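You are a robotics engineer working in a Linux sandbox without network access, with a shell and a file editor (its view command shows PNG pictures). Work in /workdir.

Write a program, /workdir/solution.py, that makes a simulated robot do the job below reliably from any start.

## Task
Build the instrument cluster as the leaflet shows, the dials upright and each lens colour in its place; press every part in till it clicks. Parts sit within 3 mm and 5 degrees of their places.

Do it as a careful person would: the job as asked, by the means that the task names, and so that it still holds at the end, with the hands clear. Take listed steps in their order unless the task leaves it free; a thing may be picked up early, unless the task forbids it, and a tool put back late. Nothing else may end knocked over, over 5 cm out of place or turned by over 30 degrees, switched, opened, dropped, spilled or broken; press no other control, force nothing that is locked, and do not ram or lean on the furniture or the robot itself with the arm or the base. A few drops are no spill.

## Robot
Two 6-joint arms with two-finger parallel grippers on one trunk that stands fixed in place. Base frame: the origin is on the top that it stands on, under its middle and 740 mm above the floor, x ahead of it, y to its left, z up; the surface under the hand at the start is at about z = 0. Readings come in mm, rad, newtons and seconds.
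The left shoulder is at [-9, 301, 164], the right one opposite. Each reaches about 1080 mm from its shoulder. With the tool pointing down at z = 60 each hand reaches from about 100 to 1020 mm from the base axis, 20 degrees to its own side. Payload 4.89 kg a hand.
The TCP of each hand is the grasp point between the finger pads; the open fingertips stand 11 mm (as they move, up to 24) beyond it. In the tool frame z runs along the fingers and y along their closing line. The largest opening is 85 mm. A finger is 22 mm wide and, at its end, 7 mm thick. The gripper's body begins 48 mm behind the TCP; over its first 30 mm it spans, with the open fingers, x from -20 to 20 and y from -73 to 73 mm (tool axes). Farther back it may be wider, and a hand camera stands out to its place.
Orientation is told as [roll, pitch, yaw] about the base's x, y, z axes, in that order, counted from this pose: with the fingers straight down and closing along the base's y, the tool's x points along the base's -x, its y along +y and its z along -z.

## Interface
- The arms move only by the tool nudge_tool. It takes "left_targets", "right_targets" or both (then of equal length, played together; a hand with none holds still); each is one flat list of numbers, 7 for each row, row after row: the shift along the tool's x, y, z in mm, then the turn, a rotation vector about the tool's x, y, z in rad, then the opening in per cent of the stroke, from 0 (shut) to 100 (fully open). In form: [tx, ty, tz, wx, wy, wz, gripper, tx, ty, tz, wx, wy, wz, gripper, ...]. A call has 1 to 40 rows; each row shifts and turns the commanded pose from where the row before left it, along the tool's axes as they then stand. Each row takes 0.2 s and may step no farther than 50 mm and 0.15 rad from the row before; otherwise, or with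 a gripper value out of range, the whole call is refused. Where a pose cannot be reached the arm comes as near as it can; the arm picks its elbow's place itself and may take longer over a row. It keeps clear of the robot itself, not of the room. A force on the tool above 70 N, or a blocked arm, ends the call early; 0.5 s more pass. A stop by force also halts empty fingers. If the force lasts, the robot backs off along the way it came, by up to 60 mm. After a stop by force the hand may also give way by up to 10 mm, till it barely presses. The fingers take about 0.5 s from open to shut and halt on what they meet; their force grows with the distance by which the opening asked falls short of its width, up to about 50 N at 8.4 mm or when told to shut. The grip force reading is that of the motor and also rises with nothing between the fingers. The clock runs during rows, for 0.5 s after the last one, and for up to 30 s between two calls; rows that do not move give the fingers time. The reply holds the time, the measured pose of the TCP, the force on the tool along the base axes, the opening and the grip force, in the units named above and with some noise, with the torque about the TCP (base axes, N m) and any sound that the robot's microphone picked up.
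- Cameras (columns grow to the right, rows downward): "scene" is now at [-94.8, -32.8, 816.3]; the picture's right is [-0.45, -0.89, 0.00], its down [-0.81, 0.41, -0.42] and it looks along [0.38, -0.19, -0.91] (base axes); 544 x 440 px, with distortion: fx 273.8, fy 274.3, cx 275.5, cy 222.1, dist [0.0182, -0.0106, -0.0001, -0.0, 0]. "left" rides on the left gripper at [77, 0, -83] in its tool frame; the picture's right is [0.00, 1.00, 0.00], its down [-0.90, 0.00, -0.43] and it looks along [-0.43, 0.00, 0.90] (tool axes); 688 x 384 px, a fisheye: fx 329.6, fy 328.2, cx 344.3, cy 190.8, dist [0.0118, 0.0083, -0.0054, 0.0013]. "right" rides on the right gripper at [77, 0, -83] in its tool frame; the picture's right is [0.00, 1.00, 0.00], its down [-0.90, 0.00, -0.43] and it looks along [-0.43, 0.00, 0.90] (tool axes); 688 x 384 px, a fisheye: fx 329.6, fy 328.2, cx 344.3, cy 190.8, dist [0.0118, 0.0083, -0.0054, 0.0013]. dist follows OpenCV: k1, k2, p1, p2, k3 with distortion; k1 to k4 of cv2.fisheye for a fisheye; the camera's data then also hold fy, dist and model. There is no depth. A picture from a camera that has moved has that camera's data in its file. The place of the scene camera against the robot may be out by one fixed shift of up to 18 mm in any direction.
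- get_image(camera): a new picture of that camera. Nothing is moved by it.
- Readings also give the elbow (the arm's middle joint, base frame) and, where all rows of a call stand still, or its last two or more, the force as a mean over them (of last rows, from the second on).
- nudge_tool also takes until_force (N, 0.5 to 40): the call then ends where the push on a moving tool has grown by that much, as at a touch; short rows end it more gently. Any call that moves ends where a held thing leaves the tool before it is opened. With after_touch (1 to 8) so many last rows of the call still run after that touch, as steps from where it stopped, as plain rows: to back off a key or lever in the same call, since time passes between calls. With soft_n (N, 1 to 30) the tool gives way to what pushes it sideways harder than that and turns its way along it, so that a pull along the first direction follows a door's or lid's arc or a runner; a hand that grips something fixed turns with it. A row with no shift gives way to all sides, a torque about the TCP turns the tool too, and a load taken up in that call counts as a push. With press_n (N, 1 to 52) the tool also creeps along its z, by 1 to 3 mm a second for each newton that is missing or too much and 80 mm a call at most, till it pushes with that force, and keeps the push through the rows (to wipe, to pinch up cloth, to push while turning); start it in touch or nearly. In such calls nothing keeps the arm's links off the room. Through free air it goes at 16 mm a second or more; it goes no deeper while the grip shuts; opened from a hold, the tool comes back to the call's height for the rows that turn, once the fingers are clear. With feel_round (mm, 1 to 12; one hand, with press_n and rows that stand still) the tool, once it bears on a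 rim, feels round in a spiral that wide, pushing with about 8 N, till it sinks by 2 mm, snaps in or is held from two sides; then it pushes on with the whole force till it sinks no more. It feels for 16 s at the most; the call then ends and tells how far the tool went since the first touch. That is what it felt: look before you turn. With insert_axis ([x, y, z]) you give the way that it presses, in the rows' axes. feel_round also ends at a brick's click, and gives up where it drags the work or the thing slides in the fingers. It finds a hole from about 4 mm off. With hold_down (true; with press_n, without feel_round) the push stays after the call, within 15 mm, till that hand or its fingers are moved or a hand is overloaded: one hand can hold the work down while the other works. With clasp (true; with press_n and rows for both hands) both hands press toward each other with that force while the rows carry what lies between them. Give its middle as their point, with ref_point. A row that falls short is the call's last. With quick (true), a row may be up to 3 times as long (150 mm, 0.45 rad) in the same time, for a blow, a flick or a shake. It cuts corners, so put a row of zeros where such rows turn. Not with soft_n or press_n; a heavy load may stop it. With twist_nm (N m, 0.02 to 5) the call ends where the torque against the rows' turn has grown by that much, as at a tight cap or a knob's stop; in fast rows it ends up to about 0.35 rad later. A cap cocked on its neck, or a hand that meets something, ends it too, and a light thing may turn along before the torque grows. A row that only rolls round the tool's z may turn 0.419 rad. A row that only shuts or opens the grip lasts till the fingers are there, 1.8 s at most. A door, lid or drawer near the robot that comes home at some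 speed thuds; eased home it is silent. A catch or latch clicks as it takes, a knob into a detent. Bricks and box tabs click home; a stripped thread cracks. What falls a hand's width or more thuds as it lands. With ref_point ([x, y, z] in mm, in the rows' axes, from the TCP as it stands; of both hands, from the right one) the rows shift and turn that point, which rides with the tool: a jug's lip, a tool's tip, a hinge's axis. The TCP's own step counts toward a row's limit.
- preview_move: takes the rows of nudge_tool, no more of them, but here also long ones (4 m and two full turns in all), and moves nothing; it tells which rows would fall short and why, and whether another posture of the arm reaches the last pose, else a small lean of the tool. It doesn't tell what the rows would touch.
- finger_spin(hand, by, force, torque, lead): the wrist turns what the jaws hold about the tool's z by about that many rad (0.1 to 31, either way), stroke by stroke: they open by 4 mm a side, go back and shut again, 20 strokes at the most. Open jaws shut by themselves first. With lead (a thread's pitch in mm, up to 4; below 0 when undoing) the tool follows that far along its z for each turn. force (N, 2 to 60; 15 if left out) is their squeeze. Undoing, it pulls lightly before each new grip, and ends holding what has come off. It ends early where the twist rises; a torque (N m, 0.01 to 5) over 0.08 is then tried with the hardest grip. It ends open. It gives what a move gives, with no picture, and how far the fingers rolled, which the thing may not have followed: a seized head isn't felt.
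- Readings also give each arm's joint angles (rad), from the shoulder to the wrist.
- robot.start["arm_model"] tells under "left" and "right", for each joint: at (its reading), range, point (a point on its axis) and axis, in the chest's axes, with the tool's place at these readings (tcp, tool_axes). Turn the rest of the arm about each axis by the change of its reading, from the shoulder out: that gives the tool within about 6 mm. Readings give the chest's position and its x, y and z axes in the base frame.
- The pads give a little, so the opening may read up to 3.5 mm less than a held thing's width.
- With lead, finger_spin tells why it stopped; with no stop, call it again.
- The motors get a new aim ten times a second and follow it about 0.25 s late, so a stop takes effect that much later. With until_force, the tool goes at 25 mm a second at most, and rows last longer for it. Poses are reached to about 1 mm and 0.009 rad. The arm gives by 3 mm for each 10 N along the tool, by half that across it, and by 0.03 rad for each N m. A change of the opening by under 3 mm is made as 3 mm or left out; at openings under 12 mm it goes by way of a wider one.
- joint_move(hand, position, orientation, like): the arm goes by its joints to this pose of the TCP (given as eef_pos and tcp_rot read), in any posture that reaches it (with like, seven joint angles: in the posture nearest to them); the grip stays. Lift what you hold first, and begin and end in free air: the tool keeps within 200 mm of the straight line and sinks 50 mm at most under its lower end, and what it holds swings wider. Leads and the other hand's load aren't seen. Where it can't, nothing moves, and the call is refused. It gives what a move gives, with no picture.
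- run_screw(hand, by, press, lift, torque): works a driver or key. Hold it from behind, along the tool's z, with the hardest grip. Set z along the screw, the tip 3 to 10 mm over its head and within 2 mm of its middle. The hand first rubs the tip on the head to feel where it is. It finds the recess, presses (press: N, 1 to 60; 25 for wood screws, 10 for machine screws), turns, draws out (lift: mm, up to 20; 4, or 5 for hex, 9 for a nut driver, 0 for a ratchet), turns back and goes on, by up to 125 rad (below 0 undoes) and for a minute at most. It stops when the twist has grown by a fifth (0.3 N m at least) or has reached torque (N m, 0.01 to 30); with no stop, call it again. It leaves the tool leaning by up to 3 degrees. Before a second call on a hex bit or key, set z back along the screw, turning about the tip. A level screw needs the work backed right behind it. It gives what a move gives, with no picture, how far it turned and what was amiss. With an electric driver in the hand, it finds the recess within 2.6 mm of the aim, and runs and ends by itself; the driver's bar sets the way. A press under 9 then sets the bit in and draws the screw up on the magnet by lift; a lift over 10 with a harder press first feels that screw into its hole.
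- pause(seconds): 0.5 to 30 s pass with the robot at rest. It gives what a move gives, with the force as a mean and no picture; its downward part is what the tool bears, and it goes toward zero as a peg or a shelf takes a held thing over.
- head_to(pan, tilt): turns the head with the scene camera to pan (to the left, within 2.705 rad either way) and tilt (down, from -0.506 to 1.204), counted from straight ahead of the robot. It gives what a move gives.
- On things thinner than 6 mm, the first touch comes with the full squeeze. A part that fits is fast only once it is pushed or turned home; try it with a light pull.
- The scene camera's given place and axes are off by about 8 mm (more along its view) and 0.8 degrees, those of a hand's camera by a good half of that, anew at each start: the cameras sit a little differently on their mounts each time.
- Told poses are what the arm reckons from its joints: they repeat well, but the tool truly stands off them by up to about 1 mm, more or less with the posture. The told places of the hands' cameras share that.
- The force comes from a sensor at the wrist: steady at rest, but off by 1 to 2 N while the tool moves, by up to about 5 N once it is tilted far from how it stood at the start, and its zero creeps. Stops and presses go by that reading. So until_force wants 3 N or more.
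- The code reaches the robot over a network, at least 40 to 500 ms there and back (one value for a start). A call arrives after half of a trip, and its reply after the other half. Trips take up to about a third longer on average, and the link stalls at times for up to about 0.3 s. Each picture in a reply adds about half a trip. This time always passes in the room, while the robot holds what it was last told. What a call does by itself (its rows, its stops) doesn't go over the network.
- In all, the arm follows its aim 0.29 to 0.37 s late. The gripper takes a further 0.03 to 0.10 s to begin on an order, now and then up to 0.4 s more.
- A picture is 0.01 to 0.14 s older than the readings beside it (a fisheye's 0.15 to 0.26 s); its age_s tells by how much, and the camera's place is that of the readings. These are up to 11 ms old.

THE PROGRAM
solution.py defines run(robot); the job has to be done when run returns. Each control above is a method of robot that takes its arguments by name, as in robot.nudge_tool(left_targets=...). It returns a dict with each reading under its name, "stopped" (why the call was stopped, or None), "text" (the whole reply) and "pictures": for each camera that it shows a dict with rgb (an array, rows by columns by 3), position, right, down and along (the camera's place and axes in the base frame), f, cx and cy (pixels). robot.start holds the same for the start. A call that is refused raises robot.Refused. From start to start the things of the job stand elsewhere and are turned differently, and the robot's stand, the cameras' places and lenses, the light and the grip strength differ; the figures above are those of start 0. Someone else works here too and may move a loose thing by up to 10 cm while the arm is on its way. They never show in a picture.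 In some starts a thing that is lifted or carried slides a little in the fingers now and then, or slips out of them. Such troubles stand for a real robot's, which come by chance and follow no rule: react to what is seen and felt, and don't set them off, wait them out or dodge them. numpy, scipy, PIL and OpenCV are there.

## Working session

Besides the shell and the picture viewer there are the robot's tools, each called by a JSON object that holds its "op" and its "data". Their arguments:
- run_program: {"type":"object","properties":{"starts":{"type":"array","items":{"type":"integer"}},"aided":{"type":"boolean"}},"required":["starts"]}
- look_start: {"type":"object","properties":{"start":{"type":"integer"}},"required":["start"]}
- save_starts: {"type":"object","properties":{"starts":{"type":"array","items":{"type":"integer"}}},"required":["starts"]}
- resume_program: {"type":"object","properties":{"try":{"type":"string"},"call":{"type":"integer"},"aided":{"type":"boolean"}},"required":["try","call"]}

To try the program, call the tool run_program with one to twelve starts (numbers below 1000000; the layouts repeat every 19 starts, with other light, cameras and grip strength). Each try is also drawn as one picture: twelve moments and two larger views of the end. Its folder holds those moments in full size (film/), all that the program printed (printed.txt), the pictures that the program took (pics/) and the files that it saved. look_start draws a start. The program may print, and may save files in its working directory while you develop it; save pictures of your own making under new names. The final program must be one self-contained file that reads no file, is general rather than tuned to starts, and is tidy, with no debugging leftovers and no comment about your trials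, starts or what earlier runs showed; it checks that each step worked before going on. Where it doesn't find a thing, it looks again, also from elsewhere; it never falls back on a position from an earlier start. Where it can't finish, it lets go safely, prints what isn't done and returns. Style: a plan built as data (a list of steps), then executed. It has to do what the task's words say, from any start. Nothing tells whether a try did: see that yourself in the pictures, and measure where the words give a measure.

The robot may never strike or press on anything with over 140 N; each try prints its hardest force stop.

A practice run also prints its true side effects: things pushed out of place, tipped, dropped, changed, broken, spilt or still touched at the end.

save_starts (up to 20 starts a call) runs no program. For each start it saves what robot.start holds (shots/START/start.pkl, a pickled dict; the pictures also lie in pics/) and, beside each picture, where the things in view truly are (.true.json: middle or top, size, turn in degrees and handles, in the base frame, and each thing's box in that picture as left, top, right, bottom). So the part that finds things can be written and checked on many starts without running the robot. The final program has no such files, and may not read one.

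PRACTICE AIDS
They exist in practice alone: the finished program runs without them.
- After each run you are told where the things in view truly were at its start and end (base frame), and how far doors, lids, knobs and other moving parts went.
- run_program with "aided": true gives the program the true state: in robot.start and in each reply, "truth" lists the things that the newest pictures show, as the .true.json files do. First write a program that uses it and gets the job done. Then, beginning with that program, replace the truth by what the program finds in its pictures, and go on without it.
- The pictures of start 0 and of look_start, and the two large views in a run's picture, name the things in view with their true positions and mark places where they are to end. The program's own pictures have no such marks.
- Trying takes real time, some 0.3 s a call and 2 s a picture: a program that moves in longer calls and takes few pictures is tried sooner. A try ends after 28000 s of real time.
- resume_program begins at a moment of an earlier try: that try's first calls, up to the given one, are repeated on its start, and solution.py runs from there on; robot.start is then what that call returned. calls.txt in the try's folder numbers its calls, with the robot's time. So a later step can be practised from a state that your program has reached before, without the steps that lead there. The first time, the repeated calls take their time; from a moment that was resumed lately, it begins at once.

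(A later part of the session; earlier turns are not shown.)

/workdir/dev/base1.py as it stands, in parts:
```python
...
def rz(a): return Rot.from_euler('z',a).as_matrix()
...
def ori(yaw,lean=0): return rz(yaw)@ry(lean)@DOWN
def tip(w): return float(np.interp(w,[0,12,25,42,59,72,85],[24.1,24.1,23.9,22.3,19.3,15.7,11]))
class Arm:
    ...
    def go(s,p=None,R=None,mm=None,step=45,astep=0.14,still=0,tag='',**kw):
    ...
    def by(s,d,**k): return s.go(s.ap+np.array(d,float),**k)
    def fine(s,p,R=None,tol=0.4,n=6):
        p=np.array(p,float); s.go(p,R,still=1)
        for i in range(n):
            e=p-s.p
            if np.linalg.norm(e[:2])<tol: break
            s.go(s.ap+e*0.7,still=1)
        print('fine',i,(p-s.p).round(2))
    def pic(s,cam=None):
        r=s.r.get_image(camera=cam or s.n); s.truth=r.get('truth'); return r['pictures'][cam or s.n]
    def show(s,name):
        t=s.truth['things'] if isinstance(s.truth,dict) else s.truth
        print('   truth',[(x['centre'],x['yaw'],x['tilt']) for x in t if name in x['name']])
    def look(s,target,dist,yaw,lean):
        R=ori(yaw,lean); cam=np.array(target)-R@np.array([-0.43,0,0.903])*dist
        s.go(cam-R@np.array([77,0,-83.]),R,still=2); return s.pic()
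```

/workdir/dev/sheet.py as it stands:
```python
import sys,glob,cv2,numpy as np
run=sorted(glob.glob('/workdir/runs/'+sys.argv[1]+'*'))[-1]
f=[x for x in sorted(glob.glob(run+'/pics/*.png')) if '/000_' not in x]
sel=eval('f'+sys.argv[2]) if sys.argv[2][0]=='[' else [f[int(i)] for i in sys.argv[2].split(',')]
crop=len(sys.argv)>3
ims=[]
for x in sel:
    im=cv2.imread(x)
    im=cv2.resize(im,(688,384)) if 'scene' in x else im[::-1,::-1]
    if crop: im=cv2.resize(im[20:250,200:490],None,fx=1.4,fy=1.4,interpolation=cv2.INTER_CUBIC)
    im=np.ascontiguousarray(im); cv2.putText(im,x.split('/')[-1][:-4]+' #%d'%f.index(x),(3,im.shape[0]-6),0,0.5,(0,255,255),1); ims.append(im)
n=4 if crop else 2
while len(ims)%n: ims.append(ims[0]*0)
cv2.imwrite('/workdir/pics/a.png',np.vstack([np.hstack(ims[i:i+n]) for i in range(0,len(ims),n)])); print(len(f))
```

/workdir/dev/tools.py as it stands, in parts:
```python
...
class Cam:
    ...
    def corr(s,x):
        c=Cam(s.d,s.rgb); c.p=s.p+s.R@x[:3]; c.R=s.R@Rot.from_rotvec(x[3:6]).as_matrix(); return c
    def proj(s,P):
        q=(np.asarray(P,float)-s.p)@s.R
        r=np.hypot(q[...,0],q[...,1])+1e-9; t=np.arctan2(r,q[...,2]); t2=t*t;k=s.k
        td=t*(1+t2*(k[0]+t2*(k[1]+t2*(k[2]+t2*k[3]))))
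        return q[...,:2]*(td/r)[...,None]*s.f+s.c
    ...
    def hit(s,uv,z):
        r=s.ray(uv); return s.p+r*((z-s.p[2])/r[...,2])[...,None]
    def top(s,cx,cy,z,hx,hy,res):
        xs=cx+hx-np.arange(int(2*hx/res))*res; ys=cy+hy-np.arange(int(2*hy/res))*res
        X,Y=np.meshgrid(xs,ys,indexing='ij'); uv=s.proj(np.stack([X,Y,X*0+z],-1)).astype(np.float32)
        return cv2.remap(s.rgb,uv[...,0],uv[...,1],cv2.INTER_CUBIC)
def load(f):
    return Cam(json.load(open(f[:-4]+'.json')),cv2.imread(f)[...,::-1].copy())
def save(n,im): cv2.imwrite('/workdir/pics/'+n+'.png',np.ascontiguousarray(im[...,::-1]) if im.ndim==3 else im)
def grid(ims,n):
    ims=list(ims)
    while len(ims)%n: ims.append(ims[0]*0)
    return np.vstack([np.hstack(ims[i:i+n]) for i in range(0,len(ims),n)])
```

View /workdir/pics/a.png

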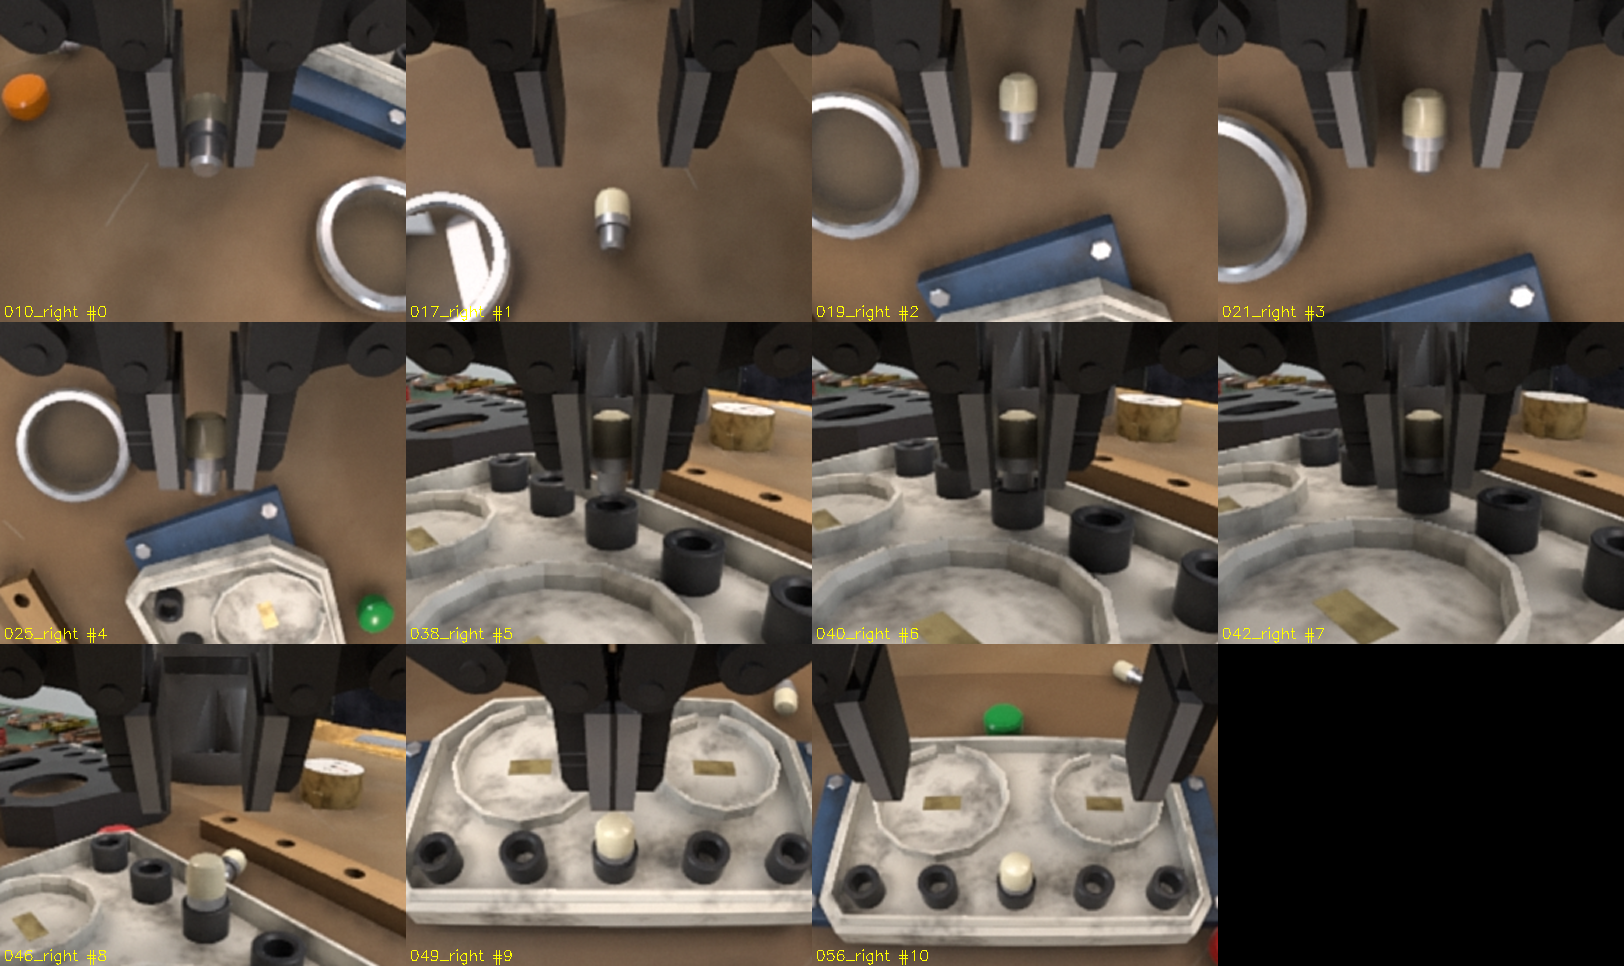

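```bash
cd /workdir/dev
cat > m6.py <<'EOF'
from tools import *
import pickle
from scipy.ndimage import gaussian_filter1d
x,d=pickle.load(open('cal7.pkl','rb'))
cs=[load(f).corr(x) for f in sorted(glob.glob('/workdir/runs/007*/pics/*right.png'))[-4:]]
cs=[cs[0],cs[1],cs[3],cs[2]]
def circ(c,p,r,z,span):
    a=np.arange(40)*np.pi/20; N=np.c_[np.cos(a),np.sin(a)]
    s=np.arange(-span,span,0.1); P=np.array(p)+N[:,None]*(r+s)[None,:,None]
    uv=c.proj(np.dstack([P,P[...,0]*0+z])).astype('f4'); im=cv2.remap(c.rgb.astype('f4'),uv[...,0],uv[...,1],cv2.INTER_CUBIC)
    g=np.linalg.norm(gaussian_filter1d(im,3,axis=1,order=1),axis=2); k=g.argmax(1); return c.proj(np.c_[P[np.arange(40),k],np.full(40,z)])
for p,r in (((239,-381),25),((237,-458),20),*[((191-i*1.1,-415-32*i),9) for i in range(-2,3)]):
    v=np.array([*p,r,32.])
    for span in (5,3,2,1.5):
        o=[circ(c,v[:2],v[2],v[3],span) for c in cs]
        v=least_squares(lambda v:np.concatenate([np.linalg.norm(c.hit(u,v[3])[:,:2]-v[:2],axis=1)-v[2] for c,u in zip(cs,o)]),v,loss='cauchy',f_scale=0.3).x
    print(v.round(2))
save('a',grid([(255*(c.top(222,-416,32,70,105,0.3)/255.)**0.7).astype('u1') for c in cs],2))
EOF
python3 m6.py
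```

```text
[ 237.76 -382.41   25.77   26.43]
[ 234.96 -459.14   20.78   26.78]
[ 192.07 -351.82    8.7    26.93]
[ 190.86 -383.74    8.74   26.96]
[ 189.78 -415.68    8.68   27.08]
[ 188.53 -447.54    8.67   26.93]
[ 187.51 -479.36    8.7    27.21]
```

View /workdir/pics/a.png

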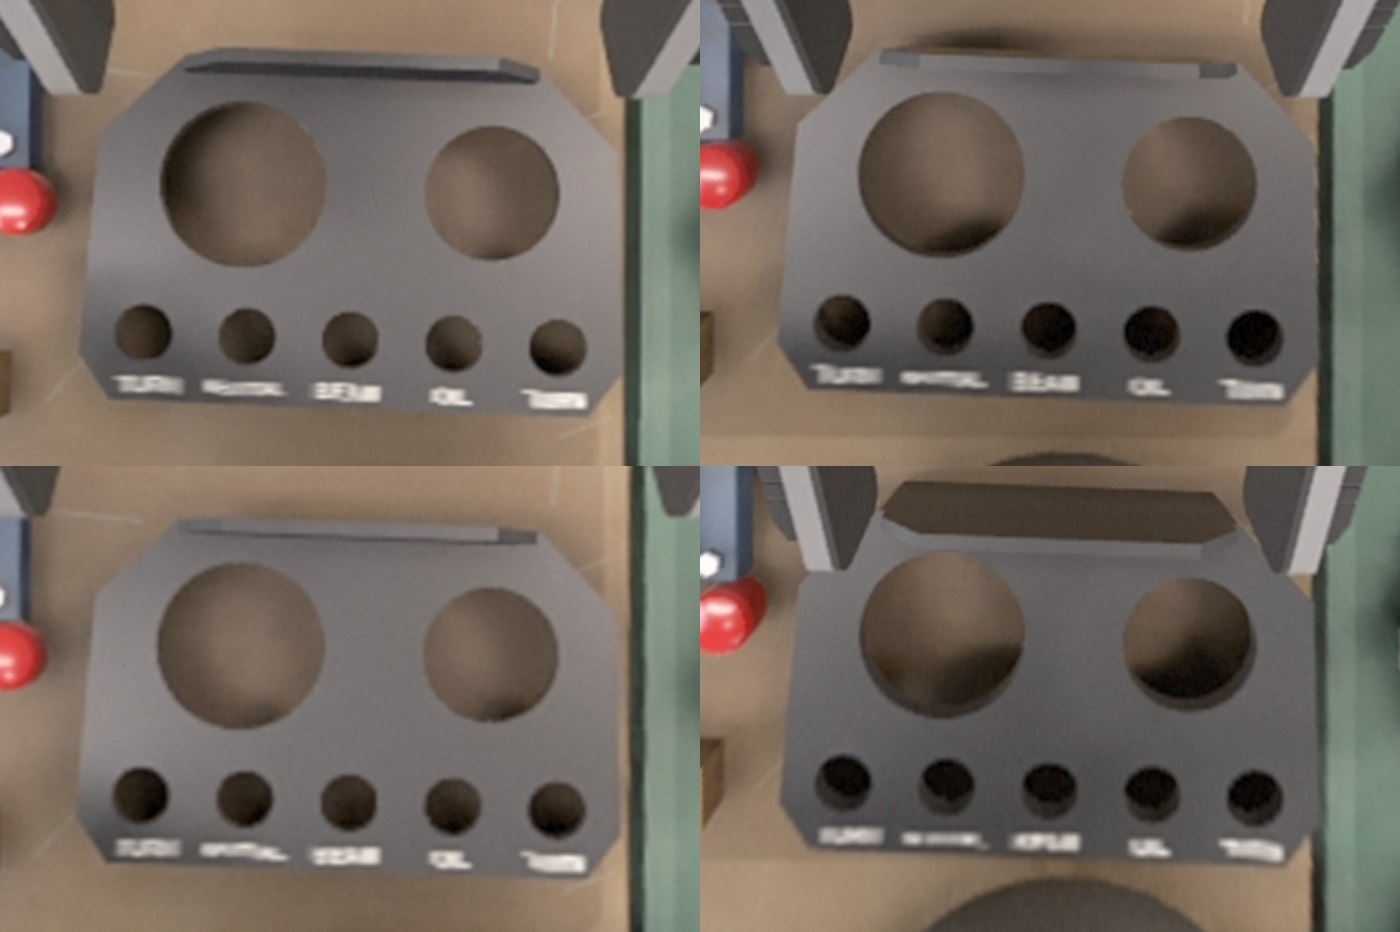

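```bash
cd /workdir
cat dev/base1.py - > solution.py <<'EOF'
H=np.array([287.9,-205.0,0])
def thing(A,name):
    t=A.truth['things'] if isinstance(A.truth,dict) else A.truth
    x=[x for x in t if name in x['name']][0]; return np.array(x['centre'])*[1,1,0],np.radians(x['yaw']+90)
def seat(A,p,R,name,w):
    A.go(p+[0,0,60],R); A.fine(p+[0,0,16],n=3); A.pic(); A.show(name)
    A.go(p+[0,0,-2],step=2,until_force=6,tag='touch'); print('above',A.p[2]-p[2])
    for f in (15,25,40):
        r=A.go(still=7,press_n=f,tag='press%d'%f); print('above',A.p[2]-p[2])
        if 'heard' in r['text']: break
    A.pic(); A.show(name)
    A.go(A.p,mm=w,still=2); A.by([0,0,60],still=2); A.pic(); A.show(name)
def grab(A,c,R,zt,w,wo):
    p=c+[0,0,zt]-R@[0,0,tip(w)]
    A.go(p+[0,0,70],R,mm=wo); A.go(p); A.go(mm=0,still=2,tag='grip'); return A.p-c
def run(robot):
    L=Arm(robot,'left'); A=Arm(robot,'right')
    L.go([400,250,330])
    A.go([400,-300,330]); A.go([330,-100,150]); A.look([106,25,20],230,0.3,0.3)
    c,y=thing(A,'speedo'); c=c-2*rz(y)[:,0]; print(c,y)
    R=ori(y+np.pi-2*np.pi); o=grab(A,c,R,14,55,72); A.by([0,0,70],still=3,tag='lift'); A.pic()
    A.go([250,-100,120],ori(2.0)); R=ori(np.pi-0.0) if 0 else None
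    A.go([320,-30,120],ori(1.2))
    A.go([320,-30,o[2]],step=20); A.go(mm=72,still=2); A.by([0,0,60],still=2); A.pic()
    c,y=thing(A,'speedo'); c=c-2*rz(y)[:,0]; print(c,y)
    o=grab(A,c,ori(-0.8),14,55,72); A.by([0,0,70],still=3,tag='lift'); A.pic()
    seat(A,H+[16,35,15.5]+rz(-y)@o,ori(-0.8-y),'speedo',65)
    A.go([330,-400,150],ori(0,0.4)); A.look([223,-416,25],210,0,0.44)
    c,y=thing(A,'cover'); g=c+rz(y)@[15,-6.35,0]
    R=ori(y,0.35); o=grab(A,g,R,16,35.5,62); A.by([10,0,50],still=3,tag='lift'); A.pic(); A.show('cover')
    A.go([370,-380,130]); A.go([330,-60,130],rz(1.57)@R); A.go(np.array([340,-15,0])+rz(1.57)@o+[0,0,-2],step=5,until_force=5,tag='down'); A.go(mm=62,still=2); A.by([0,0,80],still=2); A.pic()
    c,y=thing(A,'cover'); g=c+rz(y)@[15,-6.35,0]; print(c,y)
    o=grab(A,g,ori(y),22,35.5,62); A.by([0,0,70],still=3,tag='lift'); A.pic(); A.show('cover')
    seat(A,H+[16,-6.35,22]+rz(-y)@o,ori(0),'cover',50)
    c,y=thing(A,'large bezel')
    o=grab(A,c,ori(0),7,58,74); A.by([0,0,70],still=3,tag='lift'); A.pic()
    seat(A,H+[16,35,44]+o,ori(0),'large bezel',66)
    c,y=thing(A,'blue')
    o=grab(A,c,ori(1.57),7,22,40); A.by([0,0,70],still=3,tag='lift'); A.pic()
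    seat(A,H+[-31,0,44]+o,ori(1.57),'blue',30)
    A.look(H+[0,0,50],180,0,-0.3)
EOF
```

```text
(no output)
```

{"op": "run_program", "data": {"starts": [12], "aided": true}}

```text
start 12: the program ran to its end; ended at 161 s after 104 calls; force stops 0; side effects: none; picture: runs/010_start12/film.png
truly, at the start (base frame, mm): warning bulb middle [418.0, -280.0, 6.0], turned 51.0 degrees; warning bulb middle [367.0, -298.0, 6.0], turned 165.0 degrees; warning bulb middle [310.0, -22.0, 6.0], turned -65.0 degrees; warning bulb middle [206.0, -249.0, 6.0], turned -153.0 degrees; warning bulb middle [429.0, -94.0, 6.0], turned 19.0 degrees; speedometer middle [106.0, 25.0, 13.0], turned 146.0 degrees; fuel gauge middle [67.0, -290.0, 13.0], turned -77.0 degrees; cluster cover middle [223.0, -416.0, 20.0], turned -92.0 degrees; large bezel middle [243.0, -47.0, 7.0], turned -73.0 degrees; small bezel middle [376.0, 107.0, 7.0], turned 109.0 degrees; orange lens middle [418.0, -51.0, 8.0], turned -120.0 degrees; green lens middle [365.0, -198.0, 8.0], turned -30.0 degrees; blue lens middle [341.0, -372.0, 8.0], turned -98.0 degrees; red lens middle [235.0, -303.0, 8.0], turned -91.0 degrees; orange lens middle [379.0, -415.0, 8.0], turned -42.0 degrees; leaflet middle [580.0, -223.0, 133.0], turned -89.0 degrees
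truly, at the end (base frame, mm): warning bulb middle [418.0, -280.0, 6.0], turned 51.0 degrees; warning bulb middle [367.0, -298.0, 6.0], turned 165.0 degrees; warning bulb middle [305.0, -18.0, 6.0], turned 24.0 degrees; warning bulb middle [206.0, -249.0, 6.0], turned -153.0 degrees; warning bulb middle [429.0, -94.0, 6.0], turned 19.0 degrees; speedometer middle [306.0, -170.0, 29.0], turned -90.0 degrees; fuel gauge middle [67.0, -290.0, 13.0], turned -77.0 degrees; cluster cover middle [289.0, -205.0, 42.0], turned -90.0 degrees; large bezel middle [304.0, -170.0, 51.0], turned -72.0 degrees; small bezel middle [376.0, 107.0, 7.0], turned 109.0 degrees; orange lens middle [423.0, -51.0, 8.0], turned -120.0 degrees; green lens middle [365.0, -198.0, 8.0], turned -30.0 degrees; blue lens middle [256.0, -205.0, 55.0], turned -108.0 degrees; red lens middle [235.0, -303.0, 8.0], turned -91.0 degrees; orange lens middle [379.0, -415.0, 8.0], turned -42.0 degrees; leaflet middle [580.0, -223.0, 133.0], turned -89.0 degrees
0 t 101.4 []
above -2.3000000000000114
press40 r want [ 303.1 -211.4   57.9] got [ 302.3 -212.2   64.9] [0.022, 0.0, 0.004] F [-11.1  -7.7  40. ] w 34.7 gf 51.8 t 103.8 []
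above -2.5
   truth [([287.0, -206.0, 54.0], -90.0, 1)]
   truth [([289.0, -205.0, 43.0], -90.0, 0)]
grip r want [243.  -47.   26.5] got [243.8 -46.4  26.7] [0.0, 0.002, 0.004] F [1.  0.1 1.3] w 57.9 gf 52.3 t 111.7 []
lift r want [243.  -47.   96.5] got [243.9 -46.3  96.7] [0.0, 0.004, 0.004] F [0.9 0.4 0.1] w 57.9 gf 52.4 t 113.5 []
fine 2 [-0.5 -0.2 -0.4]
   truth [([305.0, -169.0, 67.0], -72.0, 0)]
touch r want [ 304.7 -169.4   68.7] got [ 304.9 -169.1   72.4] [-0.002, 0.004, 0.004] F [ 0.2 -0.7  1.3] w 57.9 gf 52.4 t 123.0 ["stopped in row 9 (right hand): the force on the tool changed by as much as was asked; the commanded pose now lies on the row's line, as far along as the tool got"]
above 1.7000000000000028
press15 r want [ 304.9 -169.    72. ] got [ 305.2 -169.1   71.1] [-0.004, 0.004, 0.005] F [-3.1 -1.7 15.9] w 57.9 gf 52.8 t 125.4 []
above 0.3999999999999915
press25 r want [ 305.7 -168.9   66.3] got [ 304.9 -169.8   70.5] [-0.004, 0.004, 0.004] F [-7.8 -6.3 25.3] w 57.9 gf 52.6 t 127.8 ['heard: snap']
above -0.20000000000000284
   truth [([304.0, -170.0, 51.0], -72.0, 0)]
   truth [([304.0, -170.0, 51.0], -72.0, 0)]
grip r want [ 341.  -372.    30.9] got [ 340.2 -372.2   30.1] [0.003, 0.0, 1.569] F [-0.2  0.6  0.6] w 22.1 gf 53.1 t 137.2 []
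lift r want [ 341.  -372.   100.9] got [ 339.9 -371.8  100.2] [0.003, 0.0, 1.569] F [ 0.7  0.6 -0.2] w 22.1 gf 52.9 t 139.1 []
fine 1 [0.2 0.1 0.4]
   truth [([256.0, -205.0, 68.0], -98.0, 0)]
touch r want [ 256.1 -205.2   72.1] got [ 255.6 -205.2   78.2] [0.002, -0.002, 1.569] F [0.7 0.4 1.4] w 22.1 gf 52.9 t 146.2 ["stopped in row 9 (right hand): the force on the tool changed by as much as was asked; the commanded pose now lies on the row's line, as far along as the tool got"]
above 4.1000000000000085
press15 r want [ 255.5 -205.3   77.8] got [ 255.7 -205.2   78.2] [0.005, -0.002, 1.569] F [-3.1 -1.5 16. ] w 22.1 gf 52.5 t 148.6 []
above 4.1000000000000085
press25 r want [ 256.2 -205.    73.4] got [ 255.8 -205.1   78.1] [0.007, 0.0, 1.569] F [-4.9 -2.5 25.1] w 22.1 gf 52.8 t 151.1 []
above 4.0
press40 r want [ 256.5 -204.7   70.6] got [ 256.2 -204.9   77. ] [0.007, 0.0, 1.571] F [-5.7 -6.5 39.2] w 22.1 gf 52.4 t 153.5 []
above 2.9000000000000057
   truth [([256.0, -205.0, 56.0], -97.0, 3)]
   truth [([256.0, -205.0, 55.0], -108.0, 148)]
```

```bash
cd /workdir; cat runs/010*/printed.txt | cut -c1-190|head -32; python3 dev/sheet.py 010 '[1:]' c
```

```text
[107.11838581  26.65807515   0.        ] 4.118977034706618
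grip r want [107.1  26.7  34. ] got [107.3  26.3  34.7] [0.003, 0.002, 0.977] F [0.5 0.5 0.3] w 54.7 gf 52.1 t 14.4 []
lift r want [107.1  26.7 104. ] got [107.   26.1 105.3] [0.003, 0.002, 0.977] F [ 0.4  0.3 -1.2] w 54.7 gf 52.1 t 16.2 []
[321.7167359  -30.13283915   0.        ] 4.34586983746588
grip r want [321.7 -30.1  34. ] got [321.9 -31.   35.4] [0.002, -0.002, -0.798] F [-0.6 -0.7  3.5] w 58.4 gf 53.0 t 33.6 []
lift r want [321.7 -30.1 104. ] got [322.  -31.  104.2] [-0.004, 0.001, -0.798] F [-0.1  0.5 -1. ] w 55.7 gf 52.3 t 35.4 []
fine 2 [ 0.14 -0.72 -0.4 ]
   truth [([306.0, -169.0, 50.0], -86.0, 19)]
touch r want [ 304.6 -169.5   48.9] got [ 303.5 -169.4   54.3] [0.002, -0.003, 1.133] F [-0.3  0.4  0.9] w 55.7 gf 52.7 t 47.0 ["stopped in row 10 (right hand): the force on the tool changed
above 3.3999999999999986
press15 r want [ 303.5 -169.5   54. ] got [ 303.4 -169.5   54.2] [0.002, -0.007, 1.133] F [-6.2  0.1 12.9] w 55.7 gf 52.2 t 49.4 []
above 3.3000000000000043
press25 r want [ 304.3 -169.5   50.3] got [ 302.7 -169.6   51.1] [0.011, -0.003, 1.136] F [-12.3  -2.8  23.2] w 55.7 gf 52.4 t 51.8 []
above 0.20000000000000284
press40 r want [ 304.5 -169.2   44.2] got [ 304.2 -170.2   47.2] [-0.015, -0.012, 1.134] F [-13.1  -6.8  35.8] w 55.2 gf 51.4 t 54.2 ['heard: snap']
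above -3.6999999999999957
   truth [([306.0, -170.0, 29.0], -90.0, 1)]
   truth [([306.0, -170.0, 29.0], -90.0, 0)]
grip r want [ 245.6 -423.1   37.5] got [ 245.1 -422.8   37.7] [-0.002, 0.352, -0.033] F [-1.   0.8  3.5] w 36.8 gf 52.7 t 65.9 []
lift r want [ 255.6 -423.1   87.5] got [ 255.1 -422.7   87.2] [-0.002, 0.354, -0.033] F [-0.6 -0.2 -0.1] w 36.8 gf 53.1 t 67.7 []
   truth [([235.0, -415.0, 69.0], -92.0, 0)]
down r want [339.9  -7.7  35.7] got [339.5 -16.9  52.6] [0.0, 0.345, 1.529] F [0.5 0.8 1.1] w 36.5 gf 52.3 t 77.2 ["stopped in row 21 (right hand): the force on the tool changed by as much a
[332. -38.   0.] 1.53588974175501
grip r want [338.9 -23.2  44.9] got [338.6 -24.1  45.4] [-0.002, 0.0, 1.536] F [0.4 0.5 0.7] w 34.7 gf 51.7 t 84.9 []
lift r want [338.9 -23.2 114.9] got [338.6 -23.9 115.8] [-0.003, -0.002, 1.536] F [ 0.1  0.9 -0.2] w 34.7 gf 52.0 t 86.7 []
   truth [([331.0, -38.0, 105.0], -2.0, 0)]
fine 2 [-0.28 -0.11  0.  ]
   truth [([288.0, -205.0, 72.0], -90.0, 0)]
touch r want [ 303.  -211.1   65.4] got [ 302.  -211.9   65.5] [0.002, 0.002, 0.002] F [ 0.1 -0.2 -0.3] w 34.7 gf 51.5 t 96.6 []
above -1.9000000000000057
press15 r want [ 303.  -211.1   65.4] got [ 302.1 -212.    65.3] [0.009, 0.002, 0.002] F [-3.8 -2.4 12.8] w 34.7 gf 51.7 t 99.0 []
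above -2.1000000000000085
23
```

View /workdir/pics/a.png

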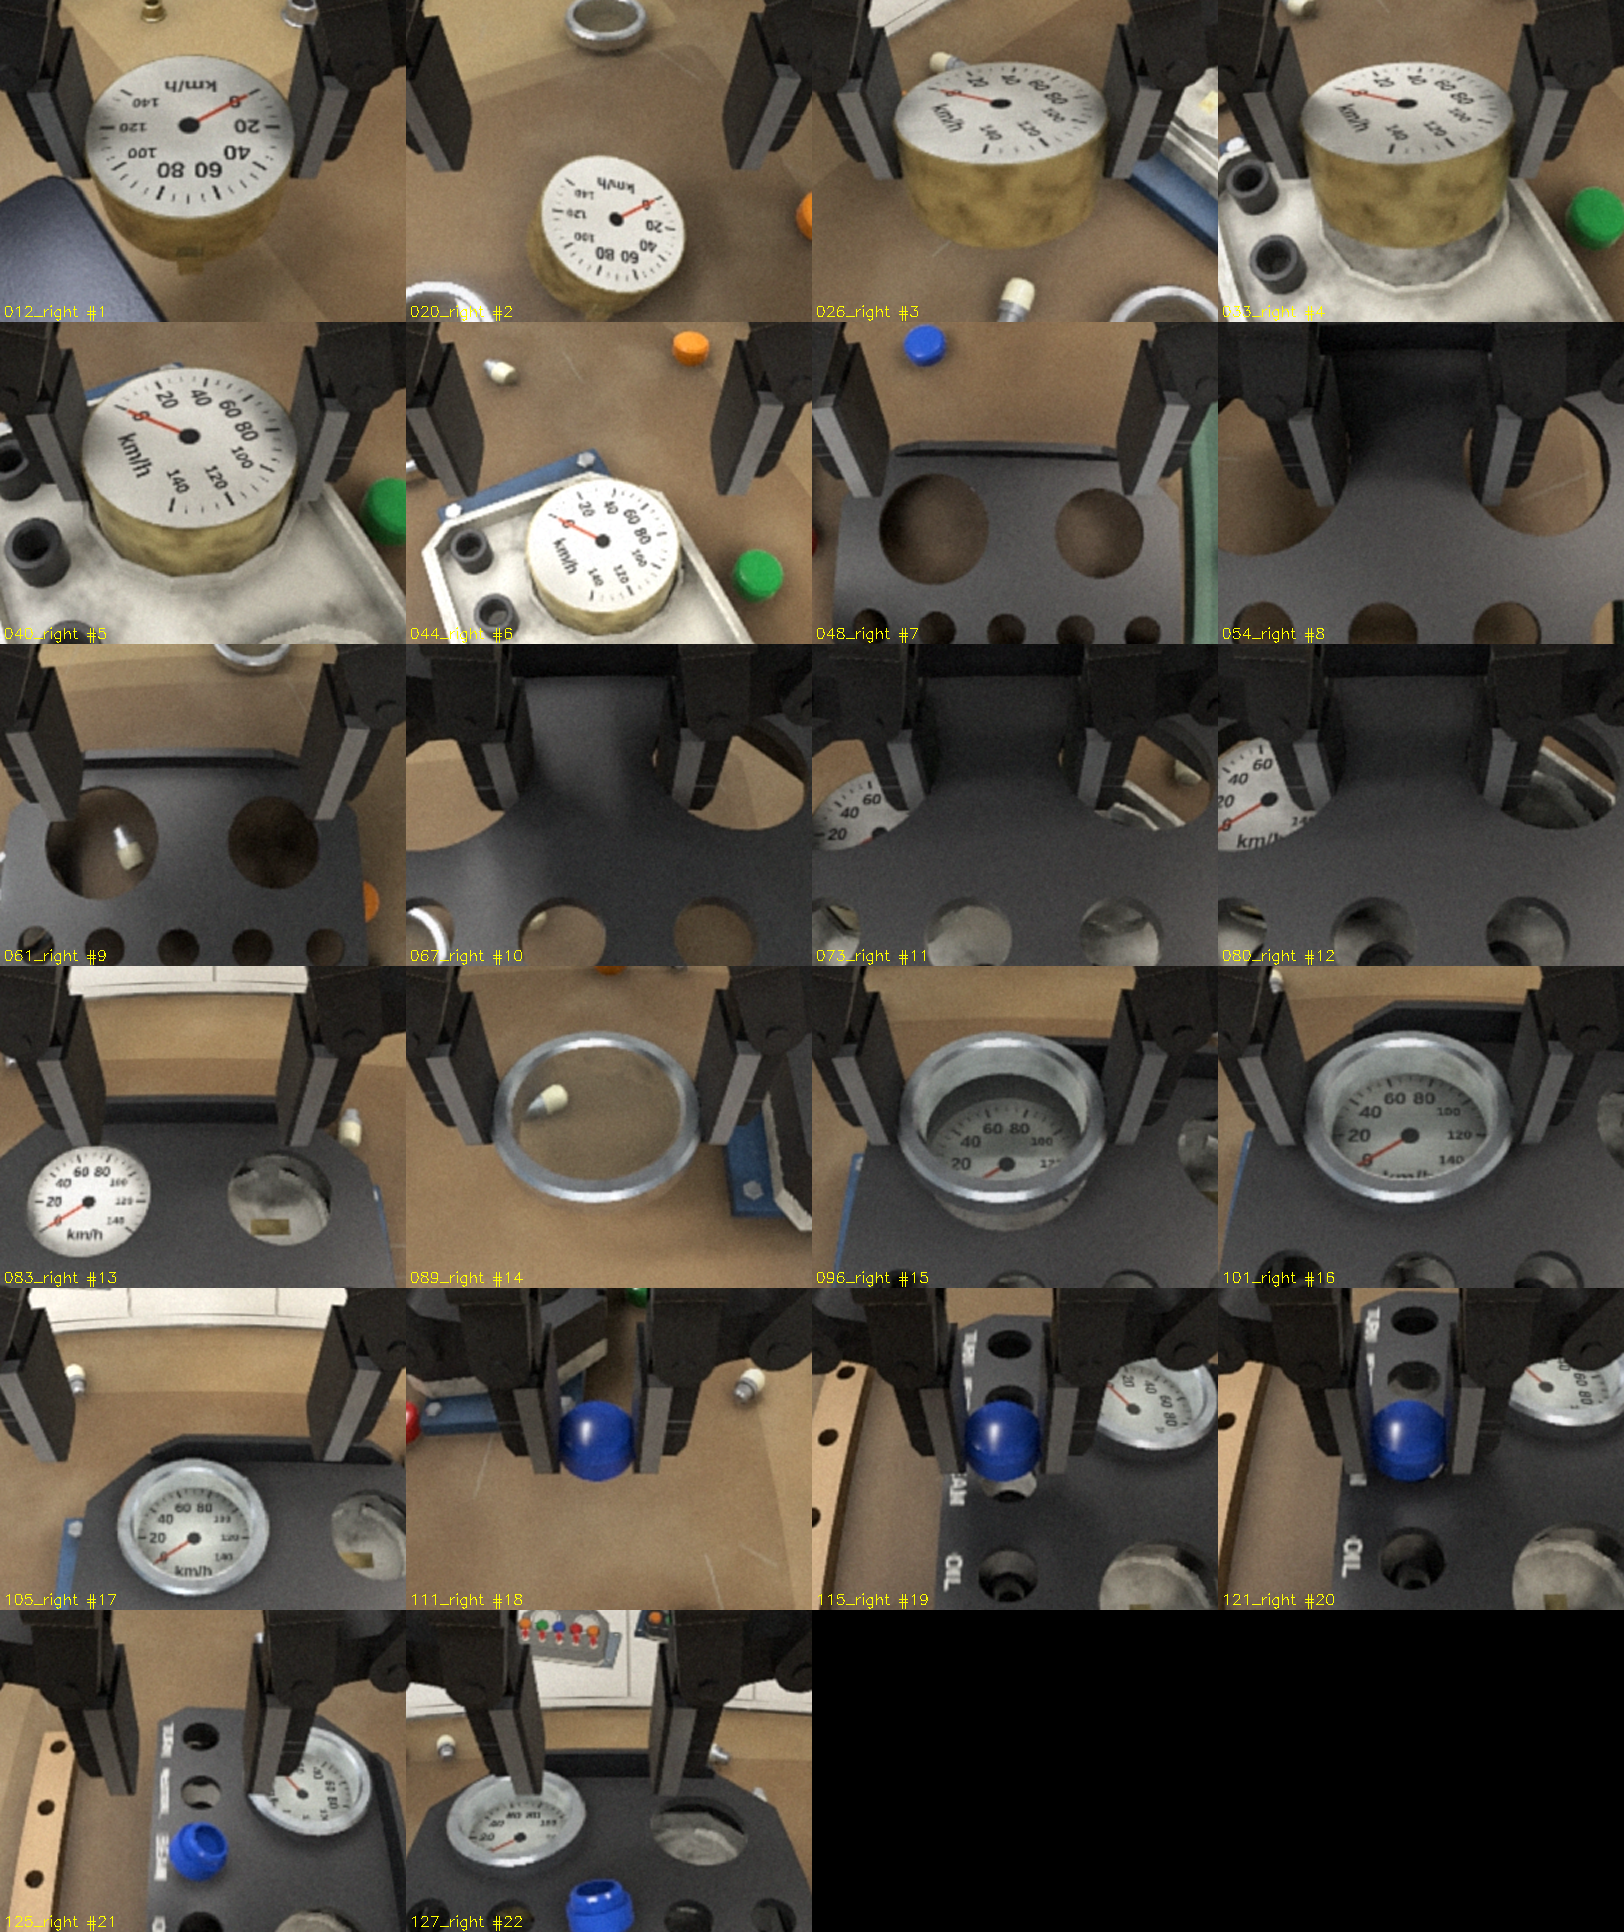

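```bash
cd /workdir
sed -n 88,97p runs/010*/calls.txt; cat dev/base1.py - > solution.py <<'EOF'
H=np.array([287.9,-205.0,0])
def run(robot):
    A=Arm(robot,'right'); A.g=0
    def trial(k,off,**kw):
        print('---',k,off,kw)
        p=H+[-31,32*k,74.1]
        A.go(p+[0,0,16]); A.fine(p+[off[0],off[1],9],n=3)
        A.go(A.ap+[0,0,-10],step=2,until_force=5); print('off',(A.p-p).round(1))
        t=A.last['clock']
        r=A.go(still=10,**kw); print('off',(A.p-p).round(1),A.F,'dt',round(r['clock']-t,1))
        return 'heard' in r['text']
    for off,kw in (((-1.5,0),dict(press_n=9,soft_n=1)),((0,2),dict(press_n=9,soft_n=1)),((-1.5,0),dict(press_n=9,feel_round=4)),((2,2),dict(press_n=9,feel_round=4)),((0,0),dict(press_n=9)),((0.7,0),dict(press_n=9)),((0,-0.8),dict(press_n=9)),((0,0.8),dict(press_n=9)),((-1.3,1.3),dict(press_n=35,feel_round=4))):
        if trial(0,off,**kw): break
    A.pic(); A.show('blue')
    A.go(A.p,still=1); A.go(mm=30,still=1,tag='open'); A.by([0,0,50],still=2); A.pic(); A.show('blue')
EOF
sed -i 's/print(tag,s.n\[0\].*/print(tag,"got",s.p,r[s.n+"_tcp_rot"],"F",s.F,"w",s.w,[e[:60] if "changed by as" in e else e[:250] for e in extra])/' solution.py dev/base1.py
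```

```text
88 137.2 s nudge_tool
89 139.1 s nudge_tool
90 139.2 s get_image
91 141.1 s nudge_tool
92 142.3 s nudge_tool
93 143.5 s nudge_tool
94 143.6 s get_image
95 146.2 s nudge_tool
96 148.6 s nudge_tool
97 151.1 s nudge_tool
```

{"op": "resume_program", "data": {"try": "runs/010_start12", "call": 91, "aided": true}}

```text
start 12: the program ran to its end; ended at 251 s after 62 calls; force stops 0; side effects: none; picture: runs/011_start12/film.png
truly, at the start (base frame, mm): warning bulb middle [418.0, -280.0, 6.0], turned 51.0 degrees; warning bulb middle [367.0, -298.0, 6.0], turned 165.0 degrees; warning bulb middle [310.0, -22.0, 6.0], turned -65.0 degrees; warning bulb middle [206.0, -249.0, 6.0], turned -153.0 degrees; warning bulb middle [429.0, -94.0, 6.0], turned 19.0 degrees; speedometer middle [106.0, 25.0, 13.0], turned 146.0 degrees; fuel gauge middle [67.0, -290.0, 13.0], turned -77.0 degrees; cluster cover middle [223.0, -416.0, 20.0], turned -92.0 degrees; large bezel middle [243.0, -47.0, 7.0], turned -73.0 degrees; small bezel middle [376.0, 107.0, 7.0], turned 109.0 degrees; orange lens middle [418.0, -51.0, 8.0], turned -120.0 degrees; green lens middle [365.0, -198.0, 8.0], turned -30.0 degrees; blue lens middle [341.0, -372.0, 8.0], turned -98.0 degrees; red lens middle [235.0, -303.0, 8.0], turned -91.0 degrees; orange lens middle [379.0, -415.0, 8.0], turned -42.0 degrees; leaflet middle [580.0, -223.0, 133.0], turned -89.0 degrees
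truly, at the end (base frame, mm): warning bulb middle [418.0, -280.0, 6.0], turned 51.0 degrees; warning bulb middle [367.0, -298.0, 6.0], turned 165.0 degrees; warning bulb middle [305.0, -18.0, 6.0], turned 24.0 degrees; warning bulb middle [206.0, -249.0, 6.0], turned -153.0 degrees; warning bulb middle [429.0, -94.0, 6.0], turned 19.0 degrees; speedometer middle [306.0, -170.0, 29.0], turned -90.0 degrees; fuel gauge middle [67.0, -290.0, 13.0], turned -77.0 degrees; cluster cover middle [289.0, -205.0, 42.0], turned -90.0 degrees; large bezel middle [304.0, -170.0, 51.0], turned -72.0 degrees; small bezel middle [376.0, 107.0, 7.0], turned 109.0 degrees; orange lens middle [423.0, -51.0, 8.0], turned -120.0 degrees; green lens middle [365.0, -198.0, 8.0], turned -30.0 degrees; blue lens middle [257.0, -205.0, 51.0], turned -97.0 degrees; red lens middle [235.0, -303.0, 8.0], turned -91.0 degrees; orange lens middle [379.0, -415.0, 8.0], turned -42.0 degrees; leaflet middle [580.0, -223.0, 133.0], turned -89.0 degrees
, -3.6]', 'stopped in row 11 (right hand): it sank and bears again, or is held from two sides; the commanded pose is now the measured one']
off [ 0.5 -0.7  0.2] [-0.4  1.8  2.1] dt 8.1
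--- 0 (2, 2) {'press_n': 9, 'feel_round': 4}
fine 0 [-0.2 -0.1 -0.3]
 got [ 259.1 -203.    78.1] [0.005, -0.014, 1.569] F [0.9 0.3 0.5] w 22.1 ['stopped in row 5 (right hand): the force on the tool changed']
off [2.2 2.  4. ]
 got [ 257.  -206.1   74.6] [0.005, -0.021, 1.569] F [0.2 1.1 2.1] w 22.1 ['the right tool went since the first touch: [-1.7, -2.8, -3.7]', 'stopped in row 11 (right hand): it sank and bears again, or is held from two sides; the commanded pose is now the measured one']
off [ 0.1 -1.1  0.5] [0.2 1.1 2.1] dt 10.0
--- 0 (0, 0) {'press_n': 9}
fine 1 [ 0.3 -0.2  0.4]
 got [ 257.3 -205.3   76.4] [0.004, -0.021, 1.569] F [0.7 0.4 0.3] w 22.1 ['stopped in row 5 (right hand): the force on the tool changed']
off [ 0.4 -0.3  2.3]
off [ 0.2 -0.3  0.1] [ 0.1 -2.8  9.2] dt 3.0
--- 0 (0.7, 0) {'press_n': 9}
fine 2 [0.4 0.3 0.2]
 got [ 257.4 -205.1   74.3] [0.005, -0.022, 1.569] F [-0.1  0.5  2. ] w 22.1 ['stopped in row 5 (right hand): the force on the tool changed']
off [ 0.5 -0.1  0.2]
off [ 0.7 -0.1  0. ] [-2.1  0.1  8. ] dt 3.1
--- 0 (0, -0.8) {'press_n': 9}
fine 2 [-0.2  0.4 -0.3]
 got [ 256.9 -205.7   74.4] [0.005, -0.023, 1.569] F [ 0.5 -0.5  2.2] w 22.1 ['stopped in row 5 (right hand): the force on the tool changed']
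off [ 0.  -0.7  0.3]
off [ 0.5 -0.3  0.1] [-0.9 -0.7  8.7] dt 3.0
--- 0 (0, 0.8) {'press_n': 9}
fine 2 [ 0.3 -0.2  0. ]
 got [ 256.4 -204.2   78. ] [0.005, -0.023, 1.569] F [0.  0.2 1.2] w 22.1 ['stopped in row 5 (right hand): the force on the tool changed']
off [-0.5  0.8  3.9]
off [-0.4  0.8  3.9] [-1.3 -0.7  7.2] dt 3.0
--- 0 (-1.3, 1.3) {'press_n': 35, 'feel_round': 4}
fine 2 [-0.5  0.  -0.2]
 got [ 255.  -204.2   77.9] [0.005, -0.022, 1.569] F [0.6 0.3 2.2] w 22.1 ['stopped in row 5 (right hand): the force on the tool changed']
off [-1.9  0.8  3.8]
 got [ 257.2 -205.6   72.9] [0.007, -0.017, 1.569] F [-0.8  1.3  2.3] w 22.1 ['the right tool went since the first touch: [2.3, -1.5, -5.1]', 'heard: snap', 'stopped in row 11 (right hand): it sank and bears again, or is held from two sides; the commanded pose is now the measured one']
off [ 0.3 -0.6 -1.2] [-0.8  1.3  2.3] dt 7.1
   truth [([257.0, -205.0, 51.0], -97.0, 0)]
open got [ 257.2 -205.3   73.9] [0.005, -0.017, 1.569] F [0.1 0.3 0.1] w 30.1 []
   truth [([257.0, -205.0, 51.0], -97.0, 0)]
```

```bash
cd /workdir; grep -v 'changed by\|in row\|^fine' runs/011*/printed.txt | cut -c1-330|head -24
```

```text
--- 0 (-1.5, 0) {'press_n': 9, 'soft_n': 1}
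off [-2.  -0.4  4.1]
off [-2.  -0.5  4.1] [-0.7  1.9  9.7] dt 3.0
--- 0 (0, 2) {'press_n': 9, 'soft_n': 1}
off [-0.3  2.2  4. ]
off [-0.1  2.1  4. ] [ 2.  -2.5  9.5] dt 3.1
--- 0 (-1.5, 0) {'press_n': 9, 'feel_round': 4}
off [-1.4 -0.7  4. ]
off [ 0.5 -0.7  0.2] [-0.4  1.8  2.1] dt 8.1
--- 0 (2, 2) {'press_n': 9, 'feel_round': 4}
off [2.2 2.  4. ]
off [ 0.1 -1.1  0.5] [0.2 1.1 2.1] dt 10.0
--- 0 (0, 0) {'press_n': 9}
off [ 0.4 -0.3  2.3]
off [ 0.2 -0.3  0.1] [ 0.1 -2.8  9.2] dt 3.0
--- 0 (0.7, 0) {'press_n': 9}
off [ 0.5 -0.1  0.2]
off [ 0.7 -0.1  0. ] [-2.1  0.1  8. ] dt 3.1
--- 0 (0, -0.8) {'press_n': 9}
off [ 0.  -0.7  0.3]
off [ 0.5 -0.3  0.1] [-0.9 -0.7  8.7] dt 3.0
--- 0 (0, 0.8) {'press_n': 9}
off [-0.5  0.8  3.9]
off [-0.4  0.8  3.9] [-1.3 -0.7  7.2] dt 3.0
```

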